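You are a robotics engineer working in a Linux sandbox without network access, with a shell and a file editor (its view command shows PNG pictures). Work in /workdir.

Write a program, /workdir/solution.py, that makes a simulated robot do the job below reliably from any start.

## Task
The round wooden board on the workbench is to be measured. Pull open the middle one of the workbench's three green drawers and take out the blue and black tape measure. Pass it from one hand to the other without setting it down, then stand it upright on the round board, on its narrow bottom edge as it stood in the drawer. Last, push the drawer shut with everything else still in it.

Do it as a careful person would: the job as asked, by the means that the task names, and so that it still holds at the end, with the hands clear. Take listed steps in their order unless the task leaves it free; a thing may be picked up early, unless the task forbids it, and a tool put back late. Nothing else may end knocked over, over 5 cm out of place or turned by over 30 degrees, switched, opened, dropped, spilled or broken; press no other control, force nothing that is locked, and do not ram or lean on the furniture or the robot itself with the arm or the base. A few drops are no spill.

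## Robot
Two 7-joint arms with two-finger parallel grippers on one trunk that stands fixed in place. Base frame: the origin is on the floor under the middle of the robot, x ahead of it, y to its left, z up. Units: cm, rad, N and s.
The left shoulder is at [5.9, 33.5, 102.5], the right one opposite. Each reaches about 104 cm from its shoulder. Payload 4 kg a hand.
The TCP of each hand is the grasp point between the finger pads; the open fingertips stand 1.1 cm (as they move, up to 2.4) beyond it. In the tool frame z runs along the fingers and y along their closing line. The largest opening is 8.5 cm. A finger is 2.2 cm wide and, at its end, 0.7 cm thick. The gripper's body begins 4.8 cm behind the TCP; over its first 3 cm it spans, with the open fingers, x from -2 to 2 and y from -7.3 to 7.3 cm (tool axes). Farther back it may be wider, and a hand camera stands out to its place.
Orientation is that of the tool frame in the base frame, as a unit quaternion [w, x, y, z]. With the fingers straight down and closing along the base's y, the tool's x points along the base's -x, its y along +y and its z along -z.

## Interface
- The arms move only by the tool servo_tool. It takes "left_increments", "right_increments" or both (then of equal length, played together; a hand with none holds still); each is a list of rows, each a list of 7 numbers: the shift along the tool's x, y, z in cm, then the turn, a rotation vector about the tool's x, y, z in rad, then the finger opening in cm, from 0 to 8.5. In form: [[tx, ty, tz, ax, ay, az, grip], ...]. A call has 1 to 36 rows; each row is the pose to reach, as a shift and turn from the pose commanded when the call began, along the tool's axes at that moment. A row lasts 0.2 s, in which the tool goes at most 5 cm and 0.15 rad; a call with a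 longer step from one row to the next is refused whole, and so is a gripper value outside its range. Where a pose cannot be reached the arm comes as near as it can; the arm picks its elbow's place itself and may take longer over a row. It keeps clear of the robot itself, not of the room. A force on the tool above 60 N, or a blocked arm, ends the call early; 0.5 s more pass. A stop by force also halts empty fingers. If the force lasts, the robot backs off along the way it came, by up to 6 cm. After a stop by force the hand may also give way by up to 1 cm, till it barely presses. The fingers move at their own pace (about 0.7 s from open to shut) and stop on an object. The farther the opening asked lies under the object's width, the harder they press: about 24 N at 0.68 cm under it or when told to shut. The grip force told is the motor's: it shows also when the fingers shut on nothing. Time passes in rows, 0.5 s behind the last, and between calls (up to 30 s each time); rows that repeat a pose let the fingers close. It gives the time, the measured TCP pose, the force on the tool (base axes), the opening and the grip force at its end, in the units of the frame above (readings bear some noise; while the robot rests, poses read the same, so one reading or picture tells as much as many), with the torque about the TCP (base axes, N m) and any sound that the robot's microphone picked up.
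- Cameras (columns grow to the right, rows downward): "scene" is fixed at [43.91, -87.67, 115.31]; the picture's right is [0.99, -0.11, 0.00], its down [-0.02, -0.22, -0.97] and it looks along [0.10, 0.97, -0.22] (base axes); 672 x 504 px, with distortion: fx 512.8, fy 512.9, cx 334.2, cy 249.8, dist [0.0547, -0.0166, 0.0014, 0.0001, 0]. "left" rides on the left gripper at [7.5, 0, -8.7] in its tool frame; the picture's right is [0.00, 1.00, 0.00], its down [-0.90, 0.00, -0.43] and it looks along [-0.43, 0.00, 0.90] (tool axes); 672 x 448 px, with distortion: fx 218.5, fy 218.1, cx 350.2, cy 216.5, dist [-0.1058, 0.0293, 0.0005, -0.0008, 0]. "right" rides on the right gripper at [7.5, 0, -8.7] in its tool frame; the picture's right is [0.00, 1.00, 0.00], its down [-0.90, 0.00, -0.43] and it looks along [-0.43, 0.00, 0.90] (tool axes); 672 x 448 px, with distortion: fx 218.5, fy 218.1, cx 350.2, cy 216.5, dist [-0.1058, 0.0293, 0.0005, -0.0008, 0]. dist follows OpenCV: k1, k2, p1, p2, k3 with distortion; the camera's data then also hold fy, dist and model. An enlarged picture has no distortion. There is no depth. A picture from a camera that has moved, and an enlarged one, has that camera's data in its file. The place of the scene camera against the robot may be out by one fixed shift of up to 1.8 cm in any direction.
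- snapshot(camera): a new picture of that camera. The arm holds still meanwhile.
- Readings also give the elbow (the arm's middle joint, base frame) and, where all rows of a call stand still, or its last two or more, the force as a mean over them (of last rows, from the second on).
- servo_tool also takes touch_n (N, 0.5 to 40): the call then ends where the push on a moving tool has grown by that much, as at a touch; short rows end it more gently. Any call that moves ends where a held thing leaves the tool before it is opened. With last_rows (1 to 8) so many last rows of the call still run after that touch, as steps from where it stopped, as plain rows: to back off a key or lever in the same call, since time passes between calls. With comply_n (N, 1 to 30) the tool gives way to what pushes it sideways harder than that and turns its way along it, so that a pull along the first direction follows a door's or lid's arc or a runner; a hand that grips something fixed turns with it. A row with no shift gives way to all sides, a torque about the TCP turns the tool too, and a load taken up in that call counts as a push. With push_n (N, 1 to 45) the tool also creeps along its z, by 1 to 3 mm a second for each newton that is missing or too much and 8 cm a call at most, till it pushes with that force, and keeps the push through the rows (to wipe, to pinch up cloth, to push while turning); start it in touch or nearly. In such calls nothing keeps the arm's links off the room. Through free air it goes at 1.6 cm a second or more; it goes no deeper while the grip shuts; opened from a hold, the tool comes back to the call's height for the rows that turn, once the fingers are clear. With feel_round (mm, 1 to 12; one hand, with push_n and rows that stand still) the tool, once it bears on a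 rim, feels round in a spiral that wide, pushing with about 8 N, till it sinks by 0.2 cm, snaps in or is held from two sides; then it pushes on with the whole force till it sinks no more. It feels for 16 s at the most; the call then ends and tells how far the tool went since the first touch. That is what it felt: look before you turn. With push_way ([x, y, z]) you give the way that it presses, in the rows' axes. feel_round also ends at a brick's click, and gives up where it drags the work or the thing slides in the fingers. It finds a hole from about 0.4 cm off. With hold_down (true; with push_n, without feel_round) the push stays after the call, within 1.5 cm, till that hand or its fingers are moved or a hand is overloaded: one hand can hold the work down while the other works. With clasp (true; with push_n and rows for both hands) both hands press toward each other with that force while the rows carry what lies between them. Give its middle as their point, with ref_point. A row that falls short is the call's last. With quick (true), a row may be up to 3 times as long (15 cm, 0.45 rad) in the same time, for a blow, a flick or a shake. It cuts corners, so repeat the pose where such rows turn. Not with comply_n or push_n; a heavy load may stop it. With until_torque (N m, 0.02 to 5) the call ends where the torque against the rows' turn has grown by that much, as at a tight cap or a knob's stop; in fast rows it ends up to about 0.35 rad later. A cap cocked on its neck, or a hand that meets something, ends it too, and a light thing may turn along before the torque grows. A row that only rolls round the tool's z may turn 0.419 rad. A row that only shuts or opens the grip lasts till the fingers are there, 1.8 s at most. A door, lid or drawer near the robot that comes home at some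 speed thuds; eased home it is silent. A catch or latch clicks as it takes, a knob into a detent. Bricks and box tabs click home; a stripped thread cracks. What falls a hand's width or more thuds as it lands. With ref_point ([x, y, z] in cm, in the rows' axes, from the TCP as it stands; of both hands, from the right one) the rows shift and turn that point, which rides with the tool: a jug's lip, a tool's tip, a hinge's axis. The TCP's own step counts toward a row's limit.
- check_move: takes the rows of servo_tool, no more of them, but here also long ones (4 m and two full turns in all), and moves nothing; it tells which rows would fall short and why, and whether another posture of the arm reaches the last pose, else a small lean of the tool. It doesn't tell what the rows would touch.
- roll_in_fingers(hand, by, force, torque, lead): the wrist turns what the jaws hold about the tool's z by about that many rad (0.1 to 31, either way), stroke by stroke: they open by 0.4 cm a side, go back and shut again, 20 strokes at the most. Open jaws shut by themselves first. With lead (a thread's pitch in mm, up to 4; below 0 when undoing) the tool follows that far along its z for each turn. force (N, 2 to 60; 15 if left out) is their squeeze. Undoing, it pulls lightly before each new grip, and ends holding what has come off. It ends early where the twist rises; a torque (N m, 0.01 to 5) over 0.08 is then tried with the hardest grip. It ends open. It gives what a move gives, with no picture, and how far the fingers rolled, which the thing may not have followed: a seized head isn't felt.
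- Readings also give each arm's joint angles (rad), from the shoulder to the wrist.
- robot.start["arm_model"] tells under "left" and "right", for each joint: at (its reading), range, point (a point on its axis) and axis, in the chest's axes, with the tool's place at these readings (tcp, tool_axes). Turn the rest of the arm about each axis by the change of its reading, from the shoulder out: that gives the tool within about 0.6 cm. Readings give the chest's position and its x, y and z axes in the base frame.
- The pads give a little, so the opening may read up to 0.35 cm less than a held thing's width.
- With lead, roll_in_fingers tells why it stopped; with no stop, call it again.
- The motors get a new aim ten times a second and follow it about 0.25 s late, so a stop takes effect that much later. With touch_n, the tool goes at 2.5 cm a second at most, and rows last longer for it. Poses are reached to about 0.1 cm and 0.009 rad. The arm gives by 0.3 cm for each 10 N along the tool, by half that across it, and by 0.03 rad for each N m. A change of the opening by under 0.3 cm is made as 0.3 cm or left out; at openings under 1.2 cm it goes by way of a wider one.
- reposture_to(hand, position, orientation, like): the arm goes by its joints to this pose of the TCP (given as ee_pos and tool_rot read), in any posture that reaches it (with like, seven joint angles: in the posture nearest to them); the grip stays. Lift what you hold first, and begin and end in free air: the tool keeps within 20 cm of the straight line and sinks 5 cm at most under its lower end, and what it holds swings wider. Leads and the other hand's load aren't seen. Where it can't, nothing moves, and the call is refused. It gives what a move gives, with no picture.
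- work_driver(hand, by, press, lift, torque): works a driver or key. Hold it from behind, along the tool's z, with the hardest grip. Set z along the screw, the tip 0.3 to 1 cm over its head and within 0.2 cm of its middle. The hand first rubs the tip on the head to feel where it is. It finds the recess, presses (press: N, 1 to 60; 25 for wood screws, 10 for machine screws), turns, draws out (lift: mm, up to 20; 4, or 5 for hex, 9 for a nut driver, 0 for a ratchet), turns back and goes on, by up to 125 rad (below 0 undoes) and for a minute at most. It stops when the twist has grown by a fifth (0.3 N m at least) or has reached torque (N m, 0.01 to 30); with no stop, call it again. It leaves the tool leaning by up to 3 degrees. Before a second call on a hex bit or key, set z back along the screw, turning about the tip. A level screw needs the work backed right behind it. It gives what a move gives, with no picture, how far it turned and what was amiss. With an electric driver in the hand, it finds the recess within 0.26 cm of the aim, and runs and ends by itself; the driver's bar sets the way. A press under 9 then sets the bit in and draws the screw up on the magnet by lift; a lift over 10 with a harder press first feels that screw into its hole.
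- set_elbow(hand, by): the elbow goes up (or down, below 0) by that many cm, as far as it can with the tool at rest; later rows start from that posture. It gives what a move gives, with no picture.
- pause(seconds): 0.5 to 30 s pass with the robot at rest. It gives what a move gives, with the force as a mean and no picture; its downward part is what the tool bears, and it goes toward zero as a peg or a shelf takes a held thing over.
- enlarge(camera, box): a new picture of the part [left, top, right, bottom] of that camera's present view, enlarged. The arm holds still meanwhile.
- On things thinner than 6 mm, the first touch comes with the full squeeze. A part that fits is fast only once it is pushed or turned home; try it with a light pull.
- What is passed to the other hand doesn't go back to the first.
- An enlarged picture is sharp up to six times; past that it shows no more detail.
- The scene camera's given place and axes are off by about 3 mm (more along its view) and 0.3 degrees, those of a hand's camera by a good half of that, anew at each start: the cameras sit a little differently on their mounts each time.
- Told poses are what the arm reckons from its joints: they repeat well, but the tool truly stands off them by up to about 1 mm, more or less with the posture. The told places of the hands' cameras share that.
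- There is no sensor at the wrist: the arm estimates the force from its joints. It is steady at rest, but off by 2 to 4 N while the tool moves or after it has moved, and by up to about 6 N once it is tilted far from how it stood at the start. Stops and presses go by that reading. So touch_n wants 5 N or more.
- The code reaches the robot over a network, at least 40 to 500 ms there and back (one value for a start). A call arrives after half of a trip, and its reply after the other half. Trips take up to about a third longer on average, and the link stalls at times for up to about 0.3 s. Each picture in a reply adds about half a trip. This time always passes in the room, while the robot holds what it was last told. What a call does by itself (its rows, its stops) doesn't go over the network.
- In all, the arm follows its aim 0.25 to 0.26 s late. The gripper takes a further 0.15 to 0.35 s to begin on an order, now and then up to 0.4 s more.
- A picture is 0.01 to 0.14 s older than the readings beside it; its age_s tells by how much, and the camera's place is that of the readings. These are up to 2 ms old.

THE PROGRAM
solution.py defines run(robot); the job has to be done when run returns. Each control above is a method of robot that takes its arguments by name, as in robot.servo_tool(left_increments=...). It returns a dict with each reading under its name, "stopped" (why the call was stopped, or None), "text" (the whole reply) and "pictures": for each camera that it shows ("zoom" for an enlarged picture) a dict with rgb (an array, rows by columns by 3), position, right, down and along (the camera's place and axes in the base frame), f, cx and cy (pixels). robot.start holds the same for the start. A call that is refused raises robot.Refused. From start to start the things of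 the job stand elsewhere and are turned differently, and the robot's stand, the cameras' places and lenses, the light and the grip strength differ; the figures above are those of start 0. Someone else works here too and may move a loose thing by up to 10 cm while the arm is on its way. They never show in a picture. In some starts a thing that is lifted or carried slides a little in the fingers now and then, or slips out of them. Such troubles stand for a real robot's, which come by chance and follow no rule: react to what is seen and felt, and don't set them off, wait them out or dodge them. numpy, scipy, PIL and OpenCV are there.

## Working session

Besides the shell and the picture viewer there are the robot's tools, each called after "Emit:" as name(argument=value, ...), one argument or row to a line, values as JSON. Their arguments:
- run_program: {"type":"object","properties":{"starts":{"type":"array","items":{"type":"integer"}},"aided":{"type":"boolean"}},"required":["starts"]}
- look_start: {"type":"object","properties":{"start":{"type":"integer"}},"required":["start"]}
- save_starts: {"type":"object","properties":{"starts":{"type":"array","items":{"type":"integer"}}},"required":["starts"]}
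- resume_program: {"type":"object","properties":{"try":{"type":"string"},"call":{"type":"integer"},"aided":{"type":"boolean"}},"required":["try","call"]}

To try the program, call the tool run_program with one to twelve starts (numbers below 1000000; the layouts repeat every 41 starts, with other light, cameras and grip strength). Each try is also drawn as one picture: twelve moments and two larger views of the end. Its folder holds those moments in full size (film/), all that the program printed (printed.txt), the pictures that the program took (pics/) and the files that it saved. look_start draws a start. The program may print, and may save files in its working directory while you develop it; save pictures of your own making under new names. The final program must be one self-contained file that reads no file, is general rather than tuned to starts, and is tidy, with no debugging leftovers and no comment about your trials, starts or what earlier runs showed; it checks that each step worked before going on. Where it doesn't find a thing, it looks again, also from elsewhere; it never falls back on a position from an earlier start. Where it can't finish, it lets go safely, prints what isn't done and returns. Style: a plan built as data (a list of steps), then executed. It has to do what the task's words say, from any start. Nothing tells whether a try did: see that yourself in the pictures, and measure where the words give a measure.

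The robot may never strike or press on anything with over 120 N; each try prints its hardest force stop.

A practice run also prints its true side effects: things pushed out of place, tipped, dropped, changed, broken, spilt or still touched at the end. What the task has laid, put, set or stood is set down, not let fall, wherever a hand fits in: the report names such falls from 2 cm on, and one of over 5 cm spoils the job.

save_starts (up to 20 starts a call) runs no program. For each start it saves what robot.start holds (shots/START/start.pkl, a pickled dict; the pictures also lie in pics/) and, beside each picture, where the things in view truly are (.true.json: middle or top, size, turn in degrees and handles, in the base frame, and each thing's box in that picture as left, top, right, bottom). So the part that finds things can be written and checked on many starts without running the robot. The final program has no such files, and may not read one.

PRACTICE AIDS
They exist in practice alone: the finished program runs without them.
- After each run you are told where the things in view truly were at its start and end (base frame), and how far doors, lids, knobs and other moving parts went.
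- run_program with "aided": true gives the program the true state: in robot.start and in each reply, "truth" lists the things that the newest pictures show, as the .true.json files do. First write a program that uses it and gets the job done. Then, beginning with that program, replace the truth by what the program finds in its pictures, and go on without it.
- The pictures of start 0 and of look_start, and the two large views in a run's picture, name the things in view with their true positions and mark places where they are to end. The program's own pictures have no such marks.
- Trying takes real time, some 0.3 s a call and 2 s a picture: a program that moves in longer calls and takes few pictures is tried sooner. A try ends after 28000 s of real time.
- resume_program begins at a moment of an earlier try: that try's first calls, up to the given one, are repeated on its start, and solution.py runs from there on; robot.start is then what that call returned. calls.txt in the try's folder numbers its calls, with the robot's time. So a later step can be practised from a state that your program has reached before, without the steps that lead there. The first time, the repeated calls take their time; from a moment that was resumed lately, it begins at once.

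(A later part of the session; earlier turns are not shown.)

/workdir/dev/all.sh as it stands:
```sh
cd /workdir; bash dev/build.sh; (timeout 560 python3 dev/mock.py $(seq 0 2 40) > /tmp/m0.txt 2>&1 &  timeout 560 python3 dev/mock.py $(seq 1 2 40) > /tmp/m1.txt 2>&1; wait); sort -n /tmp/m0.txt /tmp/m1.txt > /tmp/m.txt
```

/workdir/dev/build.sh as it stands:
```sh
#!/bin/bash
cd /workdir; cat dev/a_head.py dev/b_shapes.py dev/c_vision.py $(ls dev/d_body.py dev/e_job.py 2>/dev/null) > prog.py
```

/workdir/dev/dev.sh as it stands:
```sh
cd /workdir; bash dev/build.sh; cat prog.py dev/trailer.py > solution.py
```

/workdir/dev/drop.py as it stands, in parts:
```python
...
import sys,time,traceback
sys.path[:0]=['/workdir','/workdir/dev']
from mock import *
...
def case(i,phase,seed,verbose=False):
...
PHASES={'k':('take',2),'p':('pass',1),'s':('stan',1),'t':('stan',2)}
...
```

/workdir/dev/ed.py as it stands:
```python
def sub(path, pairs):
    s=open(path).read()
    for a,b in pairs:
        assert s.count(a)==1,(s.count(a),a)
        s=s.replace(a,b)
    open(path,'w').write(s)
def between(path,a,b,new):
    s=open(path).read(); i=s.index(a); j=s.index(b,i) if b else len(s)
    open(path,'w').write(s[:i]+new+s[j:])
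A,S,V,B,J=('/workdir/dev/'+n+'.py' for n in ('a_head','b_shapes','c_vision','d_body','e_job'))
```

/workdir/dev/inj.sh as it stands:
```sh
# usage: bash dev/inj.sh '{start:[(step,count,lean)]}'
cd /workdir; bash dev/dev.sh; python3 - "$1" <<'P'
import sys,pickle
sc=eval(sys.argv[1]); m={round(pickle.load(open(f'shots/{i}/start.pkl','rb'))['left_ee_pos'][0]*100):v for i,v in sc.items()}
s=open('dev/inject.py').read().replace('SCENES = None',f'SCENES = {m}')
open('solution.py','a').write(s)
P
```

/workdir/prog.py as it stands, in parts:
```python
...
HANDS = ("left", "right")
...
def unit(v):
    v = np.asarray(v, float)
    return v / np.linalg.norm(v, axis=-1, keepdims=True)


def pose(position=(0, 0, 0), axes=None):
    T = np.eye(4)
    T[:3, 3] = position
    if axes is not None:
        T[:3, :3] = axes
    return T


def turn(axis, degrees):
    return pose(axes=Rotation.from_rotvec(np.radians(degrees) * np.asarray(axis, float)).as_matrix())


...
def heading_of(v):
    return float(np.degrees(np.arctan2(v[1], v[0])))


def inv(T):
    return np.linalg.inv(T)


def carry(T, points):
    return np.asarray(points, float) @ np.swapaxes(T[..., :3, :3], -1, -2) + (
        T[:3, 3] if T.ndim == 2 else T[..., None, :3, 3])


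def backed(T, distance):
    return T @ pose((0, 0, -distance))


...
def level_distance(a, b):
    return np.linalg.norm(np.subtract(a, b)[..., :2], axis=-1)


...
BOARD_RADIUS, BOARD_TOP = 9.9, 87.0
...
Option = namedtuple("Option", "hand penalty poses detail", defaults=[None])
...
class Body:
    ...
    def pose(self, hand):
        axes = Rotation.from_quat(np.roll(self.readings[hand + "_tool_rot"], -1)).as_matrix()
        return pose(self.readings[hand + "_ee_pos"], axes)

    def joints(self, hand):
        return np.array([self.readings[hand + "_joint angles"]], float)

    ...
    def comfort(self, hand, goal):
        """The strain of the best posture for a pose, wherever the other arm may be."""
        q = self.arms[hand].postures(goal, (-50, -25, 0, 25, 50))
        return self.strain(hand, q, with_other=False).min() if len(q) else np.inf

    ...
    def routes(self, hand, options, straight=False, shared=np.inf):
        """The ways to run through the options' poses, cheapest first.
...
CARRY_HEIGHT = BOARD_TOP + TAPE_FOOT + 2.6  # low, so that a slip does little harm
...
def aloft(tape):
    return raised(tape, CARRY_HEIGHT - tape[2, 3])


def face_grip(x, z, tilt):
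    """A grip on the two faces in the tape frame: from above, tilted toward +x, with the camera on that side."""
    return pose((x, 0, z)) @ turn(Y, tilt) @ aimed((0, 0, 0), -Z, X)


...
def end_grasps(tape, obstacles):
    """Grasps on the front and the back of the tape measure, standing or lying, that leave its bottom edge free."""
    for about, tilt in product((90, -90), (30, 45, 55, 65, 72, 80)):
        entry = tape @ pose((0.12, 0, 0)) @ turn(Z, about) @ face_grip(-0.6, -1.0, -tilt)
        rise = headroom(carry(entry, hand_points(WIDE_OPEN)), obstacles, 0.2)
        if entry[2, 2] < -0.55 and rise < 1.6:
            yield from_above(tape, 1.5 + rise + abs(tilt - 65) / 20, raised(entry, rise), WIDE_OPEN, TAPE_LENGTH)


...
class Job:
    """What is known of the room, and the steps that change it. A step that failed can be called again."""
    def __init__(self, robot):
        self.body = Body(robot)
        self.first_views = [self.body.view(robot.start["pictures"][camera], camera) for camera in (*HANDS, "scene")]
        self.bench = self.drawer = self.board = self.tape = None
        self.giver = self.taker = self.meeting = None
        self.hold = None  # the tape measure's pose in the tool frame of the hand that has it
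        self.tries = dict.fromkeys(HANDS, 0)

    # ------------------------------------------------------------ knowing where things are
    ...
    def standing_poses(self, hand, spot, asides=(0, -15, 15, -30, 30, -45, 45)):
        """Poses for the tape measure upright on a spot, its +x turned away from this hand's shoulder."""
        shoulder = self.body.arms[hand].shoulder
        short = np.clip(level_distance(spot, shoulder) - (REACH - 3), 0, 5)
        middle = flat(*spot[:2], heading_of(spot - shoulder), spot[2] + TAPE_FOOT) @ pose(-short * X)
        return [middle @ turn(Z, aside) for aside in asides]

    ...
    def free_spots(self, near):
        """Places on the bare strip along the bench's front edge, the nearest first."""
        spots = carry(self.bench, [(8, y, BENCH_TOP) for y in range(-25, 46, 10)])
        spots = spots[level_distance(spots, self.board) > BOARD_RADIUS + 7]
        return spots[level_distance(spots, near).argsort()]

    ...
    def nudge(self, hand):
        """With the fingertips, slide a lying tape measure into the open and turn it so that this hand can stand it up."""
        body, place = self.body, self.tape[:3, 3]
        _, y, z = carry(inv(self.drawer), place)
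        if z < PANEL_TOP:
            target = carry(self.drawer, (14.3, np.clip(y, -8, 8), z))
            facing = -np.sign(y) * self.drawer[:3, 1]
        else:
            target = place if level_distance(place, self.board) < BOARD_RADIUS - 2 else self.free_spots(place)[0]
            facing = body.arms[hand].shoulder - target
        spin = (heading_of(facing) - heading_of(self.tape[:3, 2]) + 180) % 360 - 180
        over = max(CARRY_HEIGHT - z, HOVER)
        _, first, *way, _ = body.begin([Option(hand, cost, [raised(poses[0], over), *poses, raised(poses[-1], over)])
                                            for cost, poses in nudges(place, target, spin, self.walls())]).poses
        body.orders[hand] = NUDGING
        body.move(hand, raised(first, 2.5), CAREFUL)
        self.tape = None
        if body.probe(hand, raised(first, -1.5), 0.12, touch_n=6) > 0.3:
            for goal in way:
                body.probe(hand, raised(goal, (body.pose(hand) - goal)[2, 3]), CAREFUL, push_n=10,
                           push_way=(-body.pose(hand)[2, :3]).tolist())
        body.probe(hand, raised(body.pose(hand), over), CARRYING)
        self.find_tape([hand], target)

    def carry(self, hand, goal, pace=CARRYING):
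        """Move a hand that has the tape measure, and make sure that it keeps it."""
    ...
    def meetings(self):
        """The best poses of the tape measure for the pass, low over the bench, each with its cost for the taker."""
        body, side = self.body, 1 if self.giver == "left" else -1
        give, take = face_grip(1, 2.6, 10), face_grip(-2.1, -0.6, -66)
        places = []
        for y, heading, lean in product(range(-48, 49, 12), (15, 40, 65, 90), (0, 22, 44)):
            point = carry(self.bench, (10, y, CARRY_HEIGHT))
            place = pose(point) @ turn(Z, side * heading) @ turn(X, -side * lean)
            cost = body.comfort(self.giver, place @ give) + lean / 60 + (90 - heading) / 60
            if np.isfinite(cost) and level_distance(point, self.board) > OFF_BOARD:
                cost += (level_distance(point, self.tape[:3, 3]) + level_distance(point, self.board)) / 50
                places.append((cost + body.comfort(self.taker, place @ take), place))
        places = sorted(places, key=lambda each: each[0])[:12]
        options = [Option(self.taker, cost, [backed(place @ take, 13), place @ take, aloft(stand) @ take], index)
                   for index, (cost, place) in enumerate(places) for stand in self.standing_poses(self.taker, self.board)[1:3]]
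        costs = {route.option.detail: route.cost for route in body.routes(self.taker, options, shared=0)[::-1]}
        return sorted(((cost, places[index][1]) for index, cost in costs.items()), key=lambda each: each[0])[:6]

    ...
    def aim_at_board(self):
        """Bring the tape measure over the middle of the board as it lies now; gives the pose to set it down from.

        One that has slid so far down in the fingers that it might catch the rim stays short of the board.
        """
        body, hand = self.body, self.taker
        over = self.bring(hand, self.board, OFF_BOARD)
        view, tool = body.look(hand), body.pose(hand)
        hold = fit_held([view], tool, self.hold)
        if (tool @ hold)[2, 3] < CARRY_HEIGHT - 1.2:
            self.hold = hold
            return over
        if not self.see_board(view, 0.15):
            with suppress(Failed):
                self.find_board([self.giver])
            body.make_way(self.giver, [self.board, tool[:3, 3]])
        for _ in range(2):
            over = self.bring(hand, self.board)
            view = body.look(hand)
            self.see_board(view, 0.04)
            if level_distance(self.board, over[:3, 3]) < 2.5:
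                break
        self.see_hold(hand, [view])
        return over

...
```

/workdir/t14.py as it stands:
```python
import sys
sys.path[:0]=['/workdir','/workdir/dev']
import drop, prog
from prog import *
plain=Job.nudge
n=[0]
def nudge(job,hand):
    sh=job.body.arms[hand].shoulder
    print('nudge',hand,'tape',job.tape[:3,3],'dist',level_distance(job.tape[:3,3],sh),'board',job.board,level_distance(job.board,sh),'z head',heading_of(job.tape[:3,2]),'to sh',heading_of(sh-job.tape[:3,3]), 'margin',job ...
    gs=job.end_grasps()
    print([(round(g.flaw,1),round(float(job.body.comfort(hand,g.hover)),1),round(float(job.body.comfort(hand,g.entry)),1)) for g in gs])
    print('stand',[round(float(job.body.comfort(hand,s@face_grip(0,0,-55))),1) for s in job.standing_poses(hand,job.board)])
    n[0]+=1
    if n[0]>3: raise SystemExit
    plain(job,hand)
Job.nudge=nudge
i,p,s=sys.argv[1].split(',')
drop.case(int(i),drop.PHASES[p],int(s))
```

```bash
cd /workdir; export OMP_NUM_THREADS=1 OPENBLAS_NUM_THREADS=1; mkdir -p dev/bak3; cp dev/[a-e]_*.py dev/bak3/; python3 - <<'E'
import sys; sys.path.insert(0,'dev')
from ed import *
sub(J,[("product((90, -90), (30, 45, 55, 65, 72, 80))","product((90, -90), (30, 37, 45, 55, 65, 72, 80))"),
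("""            target = place if level_distance(place, self.board) < BOARD_RADIUS - 2 else self.free_spots(place)[0]
            facing = body.arms[hand].shoulder - target
""","""            on_board = level_distance(place, self.board) < BOARD_RADIUS - 2
            target = self.board if on_board else self.free_spots(place)[0]
            facing = unit(body.arms[hand].shoulder - target)
            target = target + 4 * on_board * facing
"""),
("""        self.tries = dict.fromkeys(HANDS, 0)
""","""        self.tries = dict.fromkeys(HANDS, 0)  # how often a hand found no way to the tape measure
        self.regrips = 0
"""),
("""        if (tool @ hold)[2, 3] < CARRY_HEIGHT - 1.2:
            self.hold = hold
""","""        if (tool @ hold)[2, 3] < CARRY_HEIGHT - 1.2 and self.regrips < 2:
            self.hold, self.regrips = hold, self.regrips + 1
"""),
])
E
bash dev/build.sh; timeout 300 python3 t14.py 10,t,0; timeout 250 python3 dev/drop.py 3,s,0 14,p,0
```

```text
nudge left tape [92.18  0.29 88.6 ] dist 92.3657138847537 board [92.1  1.2 87. ] 91.9717769364891 z head -114.46687616234345 to sh 158.90898196736168 margin 0.15
[(2.9, inf, inf), (2.5, inf, inf), (2.0, inf, inf), (1.5, inf, inf), (1.9, inf, inf), (2.2, inf, inf)]
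stand [0.3, 0.2, 0.2, 1.2, 1.1, inf, inf]
10 ('stan', 2) 0 ok (36,-12,89) h-24 att1 r l X Nl le stan:F n=73 cpu=14
3 ('stan', 1) 0 ok (10,-2,87) h95 att1 l r X re stan:F stan:B stan:B n=62 cpu=12
14 ('pass', 1) 0 ok (8,-1,88) h93 att0 l X le le le le le l r pass:F pass:B pass:B n=131 cpu=37
```

```bash
cd /workdir; export OMP_NUM_THREADS=1 OPENBLAS_NUM_THREADS=1; cat > t15.py <<'E'
import sys
sys.path[:0]=['/workdir','/workdir/dev']
import drop, prog
from prog import *
plain=Job.pick_up
def pick_up(job,hand,find,goals):
    sh=job.body.arms[hand].shoulder
    gs=sorted(find(),key=lambda g:g.flaw+job.body.comfort(hand,g.hover))
    T=inv(job.bench)@job.tape
    print('pick',hand,'tape',job.tape[:3,3],'bench',T[:3,3],round(heading_of(T[:3,0])),'dist',level_distance(job.tape[:3,3],sh).round(),'goals',len(goals),'margin',round(job.body.least_margin,3),job.tries)
    print('  ',[(g.width,round(g.flaw,1),round(float(job.body.comfort(hand,g.hover)),1),round(float(job.body.comfort(hand,g.entry)),1)) for g in gs[:6]])
    try: out=plain(job,hand,find,goals)
    except Failed as e: print('   ->',repr(e)); raise
    G=inv(job.bench)@out; print('   goal',G[:3,3],round(heading_of(G[:3,0])))
    return out
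Job.pick_up=pick_up
i,p,s=sys.argv[1].split(',')
m=drop.case(int(i),drop.PHASES[p],int(s))
print(m.job.bench[:3,3],heading_of(m.job.bench[:3,0]),m.job.board)
E
timeout 300 python3 t15.py 14,p,0
```

```text
pick left tape [74.96 37.8  72.  ] bench [-19.94  12.1   72.  ] 68 dist 69.0 goals 3 margin 0.15 {'left': 0, 'right': 0}
   [(3.2, np.float64(6.1), 2.0, 1.2), (3.2, np.float64(3.6), inf, 2.1), (3.2, np.float64(3.7), inf, inf), (3.2, np.float64(3.0), inf, inf), (3.2, np.float64(3.6), inf, inf), (3.2, np.float64(7.0), inf, inf)]
   goal [ 10. -12.  93.] 85
pick left tape [85.07  9.09 88.4 ] bench [ 7.55 -0.95 88.4 ] 93 dist 83.0 goals 1 margin 0.15 {'left': 0, 'right': 0}
   [(3.2, np.float64(0.2), inf, inf), (3.2, np.float64(1.5), inf, inf), (3.2, np.float64(1.5), inf, inf), (3.2, np.float64(2.7), inf, inf), (3.2, np.float64(2.7), inf, inf), (3.2, np.float64(0.2), inf, inf)]
   -> Blocked('no clear way for the arm')
pick left tape [85.07  9.09 88.4 ] bench [ 7.55 -0.95 88.4 ] 93 dist 83.0 goals 5 margin 0.15 {'left': 1, 'right': 0}
   [(7.15, 2.0, 0.0, 0.0), (7.15, 2.5, 0.0, 0.0), (7.15, 2.9, 0.0, 0.0), (7.15, 3.2, 1.0, 0.3), (7.15, 3.2, inf, inf), (7.15, 2.9, inf, inf)]
   goal [  8. -15.  93.] -41
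pick left tape [75.42 -1.13 88.4 ] bench [  8.  -15.   88.4] 49 dist 78.0 goals 1 margin 0.15 {'left': 0, 'right': 0}
   [(3.2, np.float64(0.2), 0.0, 0.0), (3.2, np.float64(0.6), 0.0, 0.0), (3.2, np.float64(0.6), 0.0, 0.0), (3.2, np.float64(1.5), 0.0, 0.0), (3.2, np.float64(1.5), 0.1, 0.0), (3.2, np.float64(1.8), 0.0, 0.0)]
   -> Blocked('no clear way for the arm')
pick left tape [75.42 -1.13 88.4 ] bench [  8.  -15.   88.4] 49 dist 78.0 goals 5 margin 0.15 {'left': 1, 'right': 0}
   [(7.15, 2.0, 0.3, 0.3), (7.15, 2.5, 0.7, 0.4), (7.15, 2.9, 1.9, 0.8), (7.15, 3.2, inf, inf), (7.15, 2.9, inf, inf), (7.15, 2.5, inf, inf)]
   goal [  8. -15.  93.] -41
pick left tape [75.42 -1.13 88.4 ] bench [  8.  -15.   88.4] 49 dist 78.0 goals 1 margin 0.15 {'left': 0, 'right': 0}
   [(3.2, np.float64(0.2), 0.0, 0.0), (3.2, np.float64(0.6), 0.0, 0.0), (3.2, np.float64(0.6), 0.0, 0.0), (3.2, np.float64(1.5), 0.0, 0.0), (3.2, np.float64(1.5), 0.1, 0.0), (3.2, np.float64(1.8), 0.0, 0.0)]
   -> Blocked('no clear way for the arm')
pick left tape [75.42 -1.13 88.4 ] bench [  8.  -15.   88.4] 49 dist 78.0 goals 5 margin 0.05 {'left': 1, 'right': 0}
   [(7.15, 2.0, 0.3, 0.3), (7.15, 2.5, 0.7, 0.4), (7.15, 2.9, 1.9, 0.8), (7.15, 3.2, inf, inf), (7.15, 2.9, inf, inf), (7.15, 2.5, inf, inf)]
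   goal [  8. -15.  93.] -41
pick left tape [75.42 -1.13 88.4 ] bench [  8.  -15.   88.4] 49 dist 78.0 goals 2 margin 0.05 {'left': 0, 'right': 0}
   [(3.2, np.float64(0.2), 0.0, 0.0), (3.2, np.float64(0.6), 0.0, 0.0), (3.2, np.float64(0.6), 0.0, 0.0), (3.2, np.float64(1.5), 0.0, 0.0), (3.2, np.float64(1.5), 0.1, 0.0), (3.2, np.float64(1.8), 0.0, 0.0)]
   -> Blocked('no clear way for the arm')
pick left tape [75.42 -1.13 88.4 ] bench [  8.  -15.   88.4] 49 dist 78.0 goals 5 margin 0.05 {'left': 1, 'right': 0}
   [(7.15, 2.0, 0.3, 0.3), (7.15, 2.5, 0.7, 0.4), (7.15, 2.9, 1.9, 0.8), (7.15, 3.2, inf, inf), (7.15, 2.9, inf, inf), (7.15, 2.5, inf, inf)]
   goal [  8. -15.  93.] -41
pick left tape [75.42 -1.13 88.4 ] bench [  8.  -15.   88.4] 49 dist 78.0 goals 2 margin 0.05 {'left': 0, 'right': 0}
   [(3.2, np.float64(0.2), 0.0, 0.0), (3.2, np.float64(0.6), 0.0, 0.0), (3.2, np.float64(0.6), 0.0, 0.0), (3.2, np.float64(1.5), 0.0, 0.0), (3.2, np.float64(1.5), 0.1, 0.0), (3.2, np.float64(1.8), 0.0, 0.0)]
   -> Blocked('no clear way for the arm')
pick left tape [75.42 -1.13 88.4 ] bench [  8.  -15.   88.4] 49 dist 78.0 goals 5 margin 0.05 {'left': 1, 'right': 0}
   [(7.15, 2.0, 0.3, 0.3), (7.15, 2.5, 0.7, 0.4), (7.15, 2.9, 1.9, 0.8), (7.15, 3.2, inf, inf), (7.15, 2.9, inf, inf), (7.15, 2.5, inf, inf)]
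   goal [  8. -15.  93.] -41
pick left tape [75.42 -1.13 88.4 ] bench [  8.  -15.   88.4] 49 dist 78.0 goals 4 margin 0.017 {'left': 0, 'right': 0}
   [(3.2, np.float64(0.2), 0.0, 0.0), (3.2, np.float64(0.6), 0.0, 0.0), (3.2, np.float64(0.6), 0.0, 0.0), (3.2, np.float64(1.5), 0.0, 0.0), (3.2, np.float64(1.5), 0.1, 0.0), (3.2, np.float64(1.8), 0.0, 0.0)]
   goal [10.  0. 93.] 110
14 ('pass', 1) 0 ok (8,-1,88) h93 att0 l X le le le le le l r pass:F pass:B pass:B n=131 cpu=41
[80.42 15.12  0.  ] -45.21190790627574 [ 92.5 -19.1  87. ]
```

```bash
cd /workdir; export OMP_NUM_THREADS=1 OPENBLAS_NUM_THREADS=1; python3 - <<'E'
import sys; sys.path.insert(0,'dev')
from ed import *
sub(J,[("places = sorted(places, key=lambda each: each[0])[:12]","places = sorted(places, key=lambda each: each[0])[:30]")])
E
bash dev/build.sh; timeout 300 python3 t15.py 14,p,0
```

```text
pick left tape [74.96 37.8  72.  ] bench [-19.94  12.1   72.  ] 68 dist 69.0 goals 3 margin 0.15 {'left': 0, 'right': 0}
   [(3.2, np.float64(6.1), 2.0, 1.2), (3.2, np.float64(3.6), inf, 2.1), (3.2, np.float64(3.7), inf, inf), (3.2, np.float64(3.0), inf, inf), (3.2, np.float64(3.6), inf, inf), (3.2, np.float64(7.0), inf, inf)]
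   goal [ 10. -12.  93.] 85
pick left tape [85.07  9.09 88.4 ] bench [ 7.55 -0.95 88.4 ] 93 dist 83.0 goals 1 margin 0.15 {'left': 0, 'right': 0}
   [(3.2, np.float64(0.2), inf, inf), (3.2, np.float64(1.5), inf, inf), (3.2, np.float64(1.5), inf, inf), (3.2, np.float64(2.7), inf, inf), (3.2, np.float64(2.7), inf, inf), (3.2, np.float64(0.2), inf, inf)]
   -> Blocked('no clear way for the arm')
pick left tape [85.07  9.09 88.4 ] bench [ 7.55 -0.95 88.4 ] 93 dist 83.0 goals 5 margin 0.15 {'left': 1, 'right': 0}
   [(7.15, 2.0, 0.0, 0.0), (7.15, 2.5, 0.0, 0.0), (7.15, 2.9, 0.0, 0.0), (7.15, 3.2, 1.0, 0.3), (7.15, 3.2, inf, inf), (7.15, 2.9, inf, inf)]
   goal [  8. -15.  93.] -41
pick left tape [75.42 -1.13 88.4 ] bench [  8.  -15.   88.4] 49 dist 78.0 goals 1 margin 0.15 {'left': 0, 'right': 0}
   [(3.2, np.float64(0.2), 0.0, 0.0), (3.2, np.float64(0.6), 0.0, 0.0), (3.2, np.float64(0.6), 0.0, 0.0), (3.2, np.float64(1.5), 0.0, 0.0), (3.2, np.float64(1.5), 0.1, 0.0), (3.2, np.float64(1.8), 0.0, 0.0)]
   -> Blocked('no clear way for the arm')
pick left tape [75.42 -1.13 88.4 ] bench [  8.  -15.   88.4] 49 dist 78.0 goals 5 margin 0.15 {'left': 1, 'right': 0}
   [(7.15, 2.0, 0.3, 0.3), (7.15, 2.5, 0.7, 0.4), (7.15, 2.9, 1.9, 0.8), (7.15, 3.2, inf, inf), (7.15, 2.9, inf, inf), (7.15, 2.5, inf, inf)]
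   goal [  8. -15.  93.] -41
pick left tape [75.42 -1.13 88.4 ] bench [  8.  -15.   88.4] 49 dist 78.0 goals 1 margin 0.15 {'left': 0, 'right': 0}
   [(3.2, np.float64(0.2), 0.0, 0.0), (3.2, np.float64(0.6), 0.0, 0.0), (3.2, np.float64(0.6), 0.0, 0.0), (3.2, np.float64(1.5), 0.0, 0.0), (3.2, np.float64(1.5), 0.1, 0.0), (3.2, np.float64(1.8), 0.0, 0.0)]
   -> Blocked('no clear way for the arm')
pick left tape [75.42 -1.13 88.4 ] bench [  8.  -15.   88.4] 49 dist 78.0 goals 5 margin 0.05 {'left': 1, 'right': 0}
   [(7.15, 2.0, 0.3, 0.3), (7.15, 2.5, 0.7, 0.4), (7.15, 2.9, 1.9, 0.8), (7.15, 3.2, inf, inf), (7.15, 2.9, inf, inf), (7.15, 2.5, inf, inf)]
   goal [  8. -15.  93.] -41
pick left tape [75.42 -1.13 88.4 ] bench [  8.  -15.   88.4] 49 dist 78.0 goals 2 margin 0.05 {'left': 0, 'right': 0}
   [(3.2, np.float64(0.2), 0.0, 0.0), (3.2, np.float64(0.6), 0.0, 0.0), (3.2, np.float64(0.6), 0.0, 0.0), (3.2, np.float64(1.5), 0.0, 0.0), (3.2, np.float64(1.5), 0.1, 0.0), (3.2, np.float64(1.8), 0.0, 0.0)]
   -> Blocked('no clear way for the arm')
pick left tape [75.42 -1.13 88.4 ] bench [  8.  -15.   88.4] 49 dist 78.0 goals 5 margin 0.05 {'left': 1, 'right': 0}
   [(7.15, 2.0, 0.3, 0.3), (7.15, 2.5, 0.7, 0.4), (7.15, 2.9, 1.9, 0.8), (7.15, 3.2, inf, inf), (7.15, 2.9, inf, inf), (7.15, 2.5, inf, inf)]
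   goal [  8. -15.  93.] -41
pick left tape [75.42 -1.13 88.4 ] bench [  8.  -15.   88.4] 49 dist 78.0 goals 2 margin 0.05 {'left': 0, 'right': 0}
   [(3.2, np.float64(0.2), 0.0, 0.0), (3.2, np.float64(0.6), 0.0, 0.0), (3.2, np.float64(0.6), 0.0, 0.0), (3.2, np.float64(1.5), 0.0, 0.0), (3.2, np.float64(1.5), 0.1, 0.0), (3.2, np.float64(1.8), 0.0, 0.0)]
   -> Blocked('no clear way for the arm')
pick left tape [75.42 -1.13 88.4 ] bench [  8.  -15.   88.4] 49 dist 78.0 goals 5 margin 0.05 {'left': 1, 'right': 0}
   [(7.15, 2.0, 0.3, 0.3), (7.15, 2.5, 0.7, 0.4), (7.15, 2.9, 1.9, 0.8), (7.15, 3.2, inf, inf), (7.15, 2.9, inf, inf), (7.15, 2.5, inf, inf)]
   goal [  8. -15.  93.] -41
pick left tape [75.42 -1.13 88.4 ] bench [  8.  -15.   88.4] 49 dist 78.0 goals 4 margin 0.017 {'left': 0, 'right': 0}
   [(3.2, np.float64(0.2), 0.0, 0.0), (3.2, np.float64(0.6), 0.0, 0.0), (3.2, np.float64(0.6), 0.0, 0.0), (3.2, np.float64(1.5), 0.0, 0.0), (3.2, np.float64(1.5), 0.1, 0.0), (3.2, np.float64(1.8), 0.0, 0.0)]
   goal [10.  0. 93.] 110
14 ('pass', 1) 0 ok (8,-1,88) h93 att0 l X le le le le le l r pass:F pass:B pass:B n=131 cpu=45
[80.42 15.12  0.  ] -45.21190790627574 [ 92.5 -19.1  87. ]
```

```bash
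cd /workdir; export OMP_NUM_THREADS=1 OPENBLAS_NUM_THREADS=1; cat > t16.py <<'E'
import sys
sys.path[:0]=['/workdir','/workdir/dev']
import drop, prog
from prog import *
plain=Job.meetings
n=[0]
def meetings(job):
    self=job; n[0]+=1
    body, side = self.body, 1 if self.giver == "left" else -1
    give, take = face_grip(1, 2.6, 10), face_grip(-2.1, -0.6, -66)
    print('giver',job.giver,'taker q',body.joints(job.taker),body.pose(job.taker)[:3,3], 'board dist',level_distance(job.board,body.arms[job.taker].shoulder))
    st=self.standing_poses(self.taker, self.board)
    print('stand comfort',[round(float(body.comfort(job.taker,aloft(s)@take)),1) for s in st])
    for y, heading, lean in product(range(-48, 49, 12), (15, 40, 65, 90), (0, 22, 44)):
        point = carry(self.bench, (10, y, CARRY_HEIGHT))
        place = pose(point) @ turn(Z, side * heading) @ turn(X, -side * lean)
        a=body.comfort(self.giver, place @ give)
        if np.isfinite(a):
            b=body.comfort(self.taker, place @ take)
            if np.isfinite(b):
                r0=body.routes(job.taker,[Option(job.taker,0,[backed(place@take,13),place@take])],shared=0)
                r=[body.routes(job.taker,[Option(job.taker,0,[backed(place@take,13),place@take,aloft(s)@take])],shared=0) for s in st]
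                print(y,heading,lean,point.round(),round(level_distance(point,job.board)),round(a,1),round(b,1),round(r0[0].cost,1) if r0 else None,[round(float(x[0].cost),1) if x else None for x in r])
    if n[0]>1: raise SystemExit
    return plain(job)
Job.meetings=meetings
i,p,s=sys.argv[1].split(',')
m=drop.case(int(i),drop.PHASES[p],int(s))
E
timeout 300 python3 t16.py 14,p,0
```

```text
giver left taker q [[-0.06  0.32 -0.69  1.49  0.2   1.41  2.5 ]] [ 43.29 -15.38 106.7 ] board dist 87.70118277012763
stand comfort [inf, 1.6, inf, 0.3, inf, 0.5, inf]
-48 65 44 [ 53. -26.  93.] 40 0.0 2.9 4.8 [None, None, None, None, None, None, None]
-36 15 22 [ 62. -17.  93.] 31 2.6 1.6 None [None, None, None, None, None, None, None]
-36 15 44 [ 62. -17.  93.] 31 0.0 1.3 None [None, None, None, None, None, None, None]
-36 40 22 [ 62. -17.  93.] 31 0.0 1.1 None [None, None, None, None, None, None, None]
-36 40 44 [ 62. -17.  93.] 31 0.0 2.1 None [None, None, None, None, None, None, None]
-36 65 44 [ 62. -17.  93.] 31 0.0 2.4 4.3 [None, None, None, None, None, None, None]
-24 15 44 [70. -9. 93.] 24 0.1 0.0 1.2 [None, 3.3, None, 1.7, None, 1.5, None]
-24 40 22 [70. -9. 93.] 24 0.7 0.0 1.6 [None, None, None, 3.0, None, 1.9, None]
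-24 40 44 [70. -9. 93.] 24 0.0 0.0 None [None, None, None, None, None, None, None]
-24 65 44 [70. -9. 93.] 24 0.0 2.4 4.1 [None, None, None, None, None, None, None]
-12 40 44 [79. -0. 93.] 23 0.0 0.2 1.2 [None, 3.2, None, 1.7, None, 1.8, None]
-12 65 22 [79. -0. 93.] 23 1.1 2.1 3.3 [None, None, None, 4.1, None, 3.8, None]
-12 65 44 [79. -0. 93.] 23 0.0 2.0 3.7 [None, None, None, 4.2, None, 4.2, None]
-12 90 22 [79. -0. 93.] 23 0.2 2.2 3.4 [None, None, None, None, None, None, None]
0 65 44 [87.  8. 93.] 28 0.0 1.0 2.2 [None, 2.8, None, 2.2, None, 2.3, None]
giver left taker q [[-0.96  0.17  0.12  1.5  -0.02  1.47  1.6 ]] [ 25.06 -66.45 109.92] board dist 87.70118277012763
stand comfort [inf, 1.6, inf, 0.3, inf, 0.5, inf]
-48 65 44 [ 53. -26.  93.] 40 0.0 2.9 4.7 [None, None, None, None, None, None, None]
-36 15 22 [ 62. -17.  93.] 31 2.6 1.6 None [None, None, None, None, None, None, None]
-36 15 44 [ 62. -17.  93.] 31 0.0 1.3 None [None, None, None, None, None, None, None]
-36 40 22 [ 62. -17.  93.] 31 0.0 1.1 None [None, None, None, None, None, None, None]
-36 40 44 [ 62. -17.  93.] 31 0.0 2.1 None [None, None, None, None, None, None, None]
-36 65 44 [ 62. -17.  93.] 31 0.0 2.4 4.2 [None, None, None, None, None, None, None]
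-24 15 44 [70. -9. 93.] 24 0.1 0.0 1.6 [None, 3.8, None, 2.2, None, 2.0, None]
-24 40 22 [70. -9. 93.] 24 0.7 0.0 2.3 [None, None, None, 4.6, None, None, None]
-24 40 44 [70. -9. 93.] 24 0.0 0.0 None [None, None, None, None, None, None, None]
-24 65 44 [70. -9. 93.] 24 0.0 2.4 4.2 [None, None, None, None, None, None, None]
-12 40 44 [79. -0. 93.] 23 0.0 0.2 None [None, None, None, None, None, None, None]
-12 65 22 [79. -0. 93.] 23 1.1 2.1 3.3 [None, None, None, None, None, None, None]
-12 65 44 [79. -0. 93.] 23 0.0 2.0 3.9 [None, None, None, None, None, None, None]
-12 90 22 [79. -0. 93.] 23 0.2 2.2 3.4 [None, None, None, None, None, None, None]
0 65 44 [87.  8. 93.] 28 0.0 1.0 3.8 [None, None, None, None, None, None, None]
```

```bash
cd /workdir; export OMP_NUM_THREADS=1 OPENBLAS_NUM_THREADS=1; python3 - <<'E'
import sys; sys.path.insert(0,'dev')
from ed import *
sub(J,[("places = sorted(places, key=lambda each: each[0])[:30]","places = sorted(places, key=lambda each: each[0])[:14]"),
("self.standing_poses(self.taker, self.board)[1:3]]","self.standing_poses(self.taker, self.board)[1:5]]")])
E
bash dev/build.sh; timeout 300 python3 dev/drop.py 14,p,0 14,p,1 14,k,0; bash dev/all.sh; cut -c1-230 /tmp/m.txt
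```

```text
14 ('pass', 1) 0 ok (8,-1,88) h93 att0 l X le le le le le l r pass:F pass:B pass:B n=131 cpu=42
14 ('pass', 1) 1 ok (6,-7,88) h-177 att0 l X re l r pass:F n=75 cpu=21
14 ('take', 2) 0 ok (-18,12,72) h27 att0 l X l r take:F n=56 cpu=13
0 [9.9, 12.8, 178] find:l3.9,r1.5 open:l1.1,r1.7,r0.2,l0.5 s=28 open: take:r1.7s,l5.5 pass:r1.2 stan:l0.3,r3.6,r1.6 clea:r1.2s shut:l1.2s,r1.4 clea:l0.4 t=129 n=54 cpu=10
1 [14.3, 10.1, 60] find:l4.0,r1.5 open:l1.8,r1.1,l0.2,r0.6 s=28 open: take:r0.2,r1.8s,l2.9 pass:r0.6 stan:l0.3,r3.4,r0.5 clea:r0.6s shut:l2.0s,r1.6s clea:r1.2s t=136 n=58 cpu=11
2 [12.7, 9.1, -2] find:l3.1s,r1.5 open:l3.5,r3.1,l0.2,r0.5 s=23 open: take:r0.3,r2.5s,l3.4 pass:r1.3 stan:l0.3,r2.5,r1.3 clea:r0.4 shut:l2.0s,r1.4s clea:r1.2s t=132 n=56 cpu=11
3 [13.6, 8.4, -169] find:l3.5s,r2.0s open:l2.8,r3.6,r0.2,l0.6 s=23 open: take:r1.9,l3.3s pass:r0.4 stan:l0.4,r1.8,r0.5 clea:r0.2 shut:l1.4s,r2.0s clea:l1.2s t=142 n=58 cpu=10
4 [10.4, 12.5, -155] find:l3.5s,r1.7 open:l2.2,r1.1,l0.5,r0.5 s=28 open: take:r0.2,r1.8s,l5.5s pass:r1.3s stan:l0.4,r2.6,r0.7 clea:l0.1,r0.4 shut:l2.2s,r1.3s clea:r0.8 t=139 n=58 cpu=12
5 [11.6, 12.2, 160] find:l4.2s,r2.8 open:l1.1,r0.4,l0.2,r0.5 s=30 open: take:r0.2,r2.4s,l3.8 pass:r0.7s stan:l0.3,r1.9,r0.2 clea:r0.2 shut:l1.9s,r1.4s clea:r0.4 t=130 n=55 cpu=12
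6 [10.4, 11.5, -176] find:l4.3s,r2.6 open:l1.3,r0.5,l0.3,r0.6 s=30 open: take:r0.1,r2.0,l3.4 pass:r1.6s stan:l0.3,r2.6,r1.1 clea:r0.4 shut:l2.0s,r1.4s clea:r1.0s t=134 n=56 cpu=14
7 [10.6, 9.7, -17] find:l3.1s,r1.4 open:l3.6,r2.7,l0.3,r0.6 s=23 open: take:r0.2,r2.5s,l3.1 pass:r1.9s stan:l0.2,r2.6,r1.4 clea:r0.4 shut:l2.0s,r1.4s clea:r1.2s t=132 n=56 cpu=12
8 [16.5, 4.9, 91] find:l3.0s,r1.5 open:l3.5,r3.1,l0.2,r0.5 s=23 open:l-,r0.3,r0.3 take:r0.3,r2.2s,l2.7 pass:r0.7s stan:l0.3,r1.6,r0.1 clea:r0.5 shut:l4.6s,r4.3,l-,r1.1s clea:r1.1s t=172 n=77 cpu=13
9 [13, 8.8, -177] find:l3.9,r1.9 open:l0.5,r0.9,r0.3,l0.5 s=30 open: take:r2.4s,l3.3s pass:r0.7s stan:l0.2,r1.8,r0.2 clea:r0.2 shut:l1.3s,r1.9s clea:l0.4 t=130 n=55 cpu=12
10 [15.2, 8.3, -89] find:l2.4,r2.9 open:l-,r2.0,l0.4,r0.7 s=28 open: take:l2.2s,r3.4s pass:l0.8s stan:r0.5s,l1.6,l0.5 clea:l1.0s shut:l2.9s,r1.7s clea:r0.3 t=139 n=57 cpu=11
11 [10.4, 12.1, 118] find:l2.6,r1.5 open:l4.9s,r2.8,l0.3,r0.6 s=23 open: take:r0.1,r2.2,l3.5s pass:r0.6s stan:l0.2,r1.8,r0.2 clea:r0.2 shut:l2.7s,r1.4s clea:r0.3 t=128 n=55 cpu=11
12 [16.1, -7.3, 93] find:l3.8,r2.8 open:l1.0,r0.4,l0.2,r0.6 s=30 open: take:r0.2,r2.1,l2.6 pass:r1.5s stan:l0.3,r3.3,r0.9 clea:r0.4 shut:l1.9s,r1.3s clea:r1.0s t=137 n=56 cpu=12
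13 [12.4, 9.3, 130] find:l-,r1.9s open:l2.0s,r4.6s,r0.2,l0.9 s=29 open: take:r5.6s,l6.9 pass:r2.8s stan:l0.3,r2.5,r1.1 clea:r1.1s shut:l1.3s,r2.1s clea:l0.4 t=145 n=57 cpu=10
14 [10, 12.1, 68] find:l3.7s,r3.8 open:l0.7,r-,l1.3s s=30 open: take:r4.6s,l13.5 pass:r2.2s stan:l0.5s,r2.2,r1.2 clea:r0.4 shut:l0.8,r- clea:l0.3 t=135 n=55 cpu=10
15 [11.48, 11.14, 119.0] find:l4.2s,r1.6 open:l2.8,r-,r0.3,l0.6 s=23 open: take:r1.6s,l2.4 pass:r0.6s stan:l0.3,r2.2,r0.1 clea:r0.8s shut:l1.5s,r2.3s clea:l0.3 t=128 n=55 cpu=11
16 [10.9, 7.6, 172] find:l1.6,r1.6 open:l4.5,r2.8,l0.2,r0.6 s=23 open: take:r0.1,r2.8,l3.6 pass:r1.8s stan:l0.3,r2.8,r1.4 clea:r0.5 shut:l2.8s,r0.7 clea:r0.3 t=126 n=54 cpu=12
17 [13.5, 11.9, 138] find:l4.3s,r2.8 open:l1.5,r0.5,l0.3,r0.8 s=30 open: take:r0.1,r2.1,l2.6 pass:r0.5 stan:l0.3,r1.8,r0.5 clea:r0.5 shut:l2.0s,r1.0 clea:r0.6 t=127 n=53 cpu=12
18 [11.2, 12.2, -100] find:l3.5s,r1.5 open:l2.6,r3.3,r0.2,l0.6 s=24 open: take:r2.2s,l4.2s pass:r1.4 stan:l0.9,r2.4,r1.4 clea:r0.7 shut:l1.3s,r1.7 clea:l0.4 t=129 n=55 cpu=11
19 [12, 9.9, 90] find:l3.0,r2.8 open:l-,r1.1,l0.2,r0.9 s=30 open: take:r0.2,r2.8s,l3.3 pass:r1.7 stan:l0.2,r3.2,r1.8 clea:r0.9s shut:l2.6s,r1.0 clea:r0.3 t=131 n=54 cpu=12
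20 [13.92, 7.51, -19.0] find:l4.1s,r1.5 open:l1.8,r4.8,r0.2,l0.6 s=28 open: take:r1.7s,l2.8 pass:r0.6s stan:l0.3,r2.3,r0.1 clea:r0.7 shut:l2.0s,r1.2s clea:r1.1s t=132 n=55 cpu=11
21 [10.04, 11.77, -62.0] find:l3.1s,r1.4 open:l3.5,r3.0,l0.2,r0.5 s=23 open: take:r0.2,r1.6s,l3.0 pass:r0.6s stan:l0.3,r2.1,r0.1 clea:r0.7 shut:l2.0s,r1.3s clea:r1.2s t=132 n=56 cpu=11
22 [13.3, 13.91, 171.0] find:l3.5,r1.8 open:l1.8,r1.3,l0.2,r0.5 s=28 open: take:r0.2,l4.4,r2.3s,l4.0 pass:r1.7 stan:l0.3,r3.3,r2.1 clea:r1.2s shut:l2.0s,r1.0 clea:r0.3 t=155 n=65 cpu=16
23 [12.37, 7.89, 28.0] find:l2.3,r2.8 open:l-,r2.1,l0.4,r0.7 s=28 open: take:r0.1,r1.7,l2.4 pass:r0.7s stan:l0.3,r2.0,r0.6 clea:r0.5 shut:l2.8s,r1.1 clea:r0.6 t=133 n=53 cpu=12
24 [13.43, 12.14, 159.0] find:l3.5s,r1.7 open:l1.9,r1.1,l0.2,r0.6 s=28 open: take:r0.1,r1.7s,l3.3 pass:r0.6s stan:l0.3,r1.8,r0.2 clea:r0.2 shut:l2.0s,r1.4s clea:r0.8 t=130 n=54 cpu=12
25 [14.5, 11.26, 132.0] find:l3.6s,r1.8 open:l1.9,r1.1,l0.2,r0.5 s=28 open: take:r0.2,r2.2s,l2.8 pass:r0.7s stan:l0.3,r1.9,r0.3 clea:r0.2 shut:l2.0s,r1.3s clea:r0.8 t=131 n=54 cpu=12
26 [15.9, -2.9, -92] find:l2.4,r3.1 open:l-,r3.3s,l0.3,r0.9 s=23 open: take:l4.8s,r7.7s pass:l1.2s stan:r0.7s,l2.5,l0.0 clea:l0.7 shut:l2.0s,r1.6s clea:l0.1,r0.4 t=143 n=60 cpu=11
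27 [11.27, 11.67, -172.0] find:l3.0,r1.6 open:l4.5,r3.8,l0.2,r0.7 s=23 open: take:l0.2,l2.4s,r5.2 pass:l1.5 stan:r0.2,l2.2,l1.3 clea:l0.6 shut:l2.9s,r1.3s clea:r0.3 t=128 n=54 cpu=12
28 [16.09, 13.08, -168.0] find:l3.2,r1.5 open:l2.8,r-,r0.2,l0.6 s=23 open:l0.3,r-,l0.3 take:l3.5,r1.6s,l3.4s pass:r0.6s stan:l0.5,r2.6,r0.0 clea:r0.3 shut:l4.4,r4.6s,l0.6,r- clea:l1.1s t=185 n=85 cpu=15
29 [15.93, 12.3, 172] find:l2.1,r1.5 open:l4.4,r3.8,l0.2,r0.7 s=23 open:l-,r0.3,r0.3 take:r0.1,r2.7s,l5.3 pass:r0.9s stan:l0.3,r1.9,r0.4 clea:r0.2 shut:l5.1s,r4.5s,l-,r1.2s clea:r1.1s t=171 n=77 cpu=12
30 [13.8, 12.4, -175] find:l3.6s,r1.7 open:l1.9,r1.8,l0.2,r0.6 s=28 open: take:r0.1,r1.3,l4.3 pass:r1.2 stan:l0.3,r3.2,r1.2 clea:r0.3 shut:l2.0s,r1.4s clea:r0.9 t=129 n=54 cpu=12
31 [14.2, 8.5, 180] find:l3.1s,r1.4 open:l3.5,r3.2,l0.2,r0.5 s=23 open: take:r0.2,r1.9s,l3.4s pass:r0.6s stan:l0.4,r1.6,r0.1 clea:r0.2 shut:l1.8,r1.3s clea:r1.2s t=134 n=58 cpu=11
32 [16.5, 13.4, 174] find:l2.3,r1.5 open:l4.5,r3.3,l0.4,r0.5 s=23 open:l-,r0.3,r0.3 take:r0.2,l3.3,r2.2s,l3.4 pass:r2.0s stan:l0.3,r2.4,r1.0 clea:r0.4 shut:l4.8,r4.8s,l-,r0.6 clea:r1.1s t=195 n=87 cpu=16
33 [12.6, 12.3, -99] find:l2.6s,r2.8 open:l-,r2.0,l0.3,r0.6 s=28 open: take:r0.2,r2.7,l3.6 pass:r1.8 stan:l0.4,r2.6,r1.5 clea:r0.4 shut:l3.0s,r0.9 clea:r0.8 t=130 n=54 cpu=12
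34 [20.67, 13.3, 171] find:l3.1s,r1.5 open:l3.5,r2.9,l0.2,r0.5 s=23 open:l-,r0.3,r0.3 take:r0.3,l3.4,r2.1s,l3.5 pass:r1.4 stan:l0.3,r2.3,r1.2 clea:r0.6 shut:l4.3,r5.1s,l1.5,r- clea:l0.3 t=184 n=83 cpu=15
35 [12.1, 8.1, 18] find:l1.8,r1.5 open:l4.3,r2.8,l0.2,r0.5 s=23 open: take:l1.8s,r2.9 pass:l1.5s stan:r0.2,l3.0,l1.3 clea:l0.5 shut:l2.7s,r1.3s clea:r0.3 t=124 n=54 cpu=10
36 [13.05, 13.2, -13] find:l3.9,r1.4 open:l2.4,r4.0,r0.2,l0.6 s=24 open: take:l4.0,r1.8s,l3.4 pass:r1.4 stan:l2.6,r2.6,r1.4 clea:r0.5 shut:l1.2s,r2.2s clea:l0.3 t=144 n=62 cpu=14
37 [11.45, 11.7, -13] find:l3.4s,r1.4 open:l2.8,r3.5,r0.2,l0.6 s=23 open: take:r1.5s,l3.3 pass:r1.2s stan:l0.9,r3.5,r0.8 clea:r0.2 shut:l1.2s,r2.1s clea:l0.4 t=120 n=52 cpu=11
38 [10.7, 11.2, -79] find:l3.1s,r1.5 open:l3.6,r3.0,l0.3,r0.5 s=23 open: take:r0.2,r1.5s,l2.7 pass:r0.6s stan:l0.3,r2.4,r0.3 clea:r0.4 shut:l1.9s,r1.4s clea:r0.9 t=129 n=54 cpu=11
39 [11.8, 8.7, -32] find:l2.5,r1.6 open:l4.8s,r2.8,l0.3,r0.5 s=23 open: take:r0.1,r1.6s,l2.2 pass:r1.5s stan:l0.2,r2.8,r1.0 clea:r0.4 shut:l3.0s,r0.7 clea:r0.3 t=126 n=54 cpu=11
40 [14.2, 6.6, -1] find:l1.8,r1.5 open:l3.5,r3.2,l0.2,r0.5 s=23 open: take:r0.2,r2.3,l4.0s pass:r0.9s stan:l0.4,r1.3,r0.2 clea:r0.3 shut:l2.2s,r1.1s clea:r0.9 t=137 n=57 cpu=11
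```

```bash
cd /workdir; bash dev/inj.sh '{3:[("take",2,70)],33:[("stan",1,70)],20:[("stan",1,70)],10:[("stan",2,70)],14:[("pass",1,0)]}'; tail -5 solution.py
```

```text
            body.grip(hand, 0)
            _plain_carry(job, hand, raised(goal, 4), *a)


Job.carry = _carry
```

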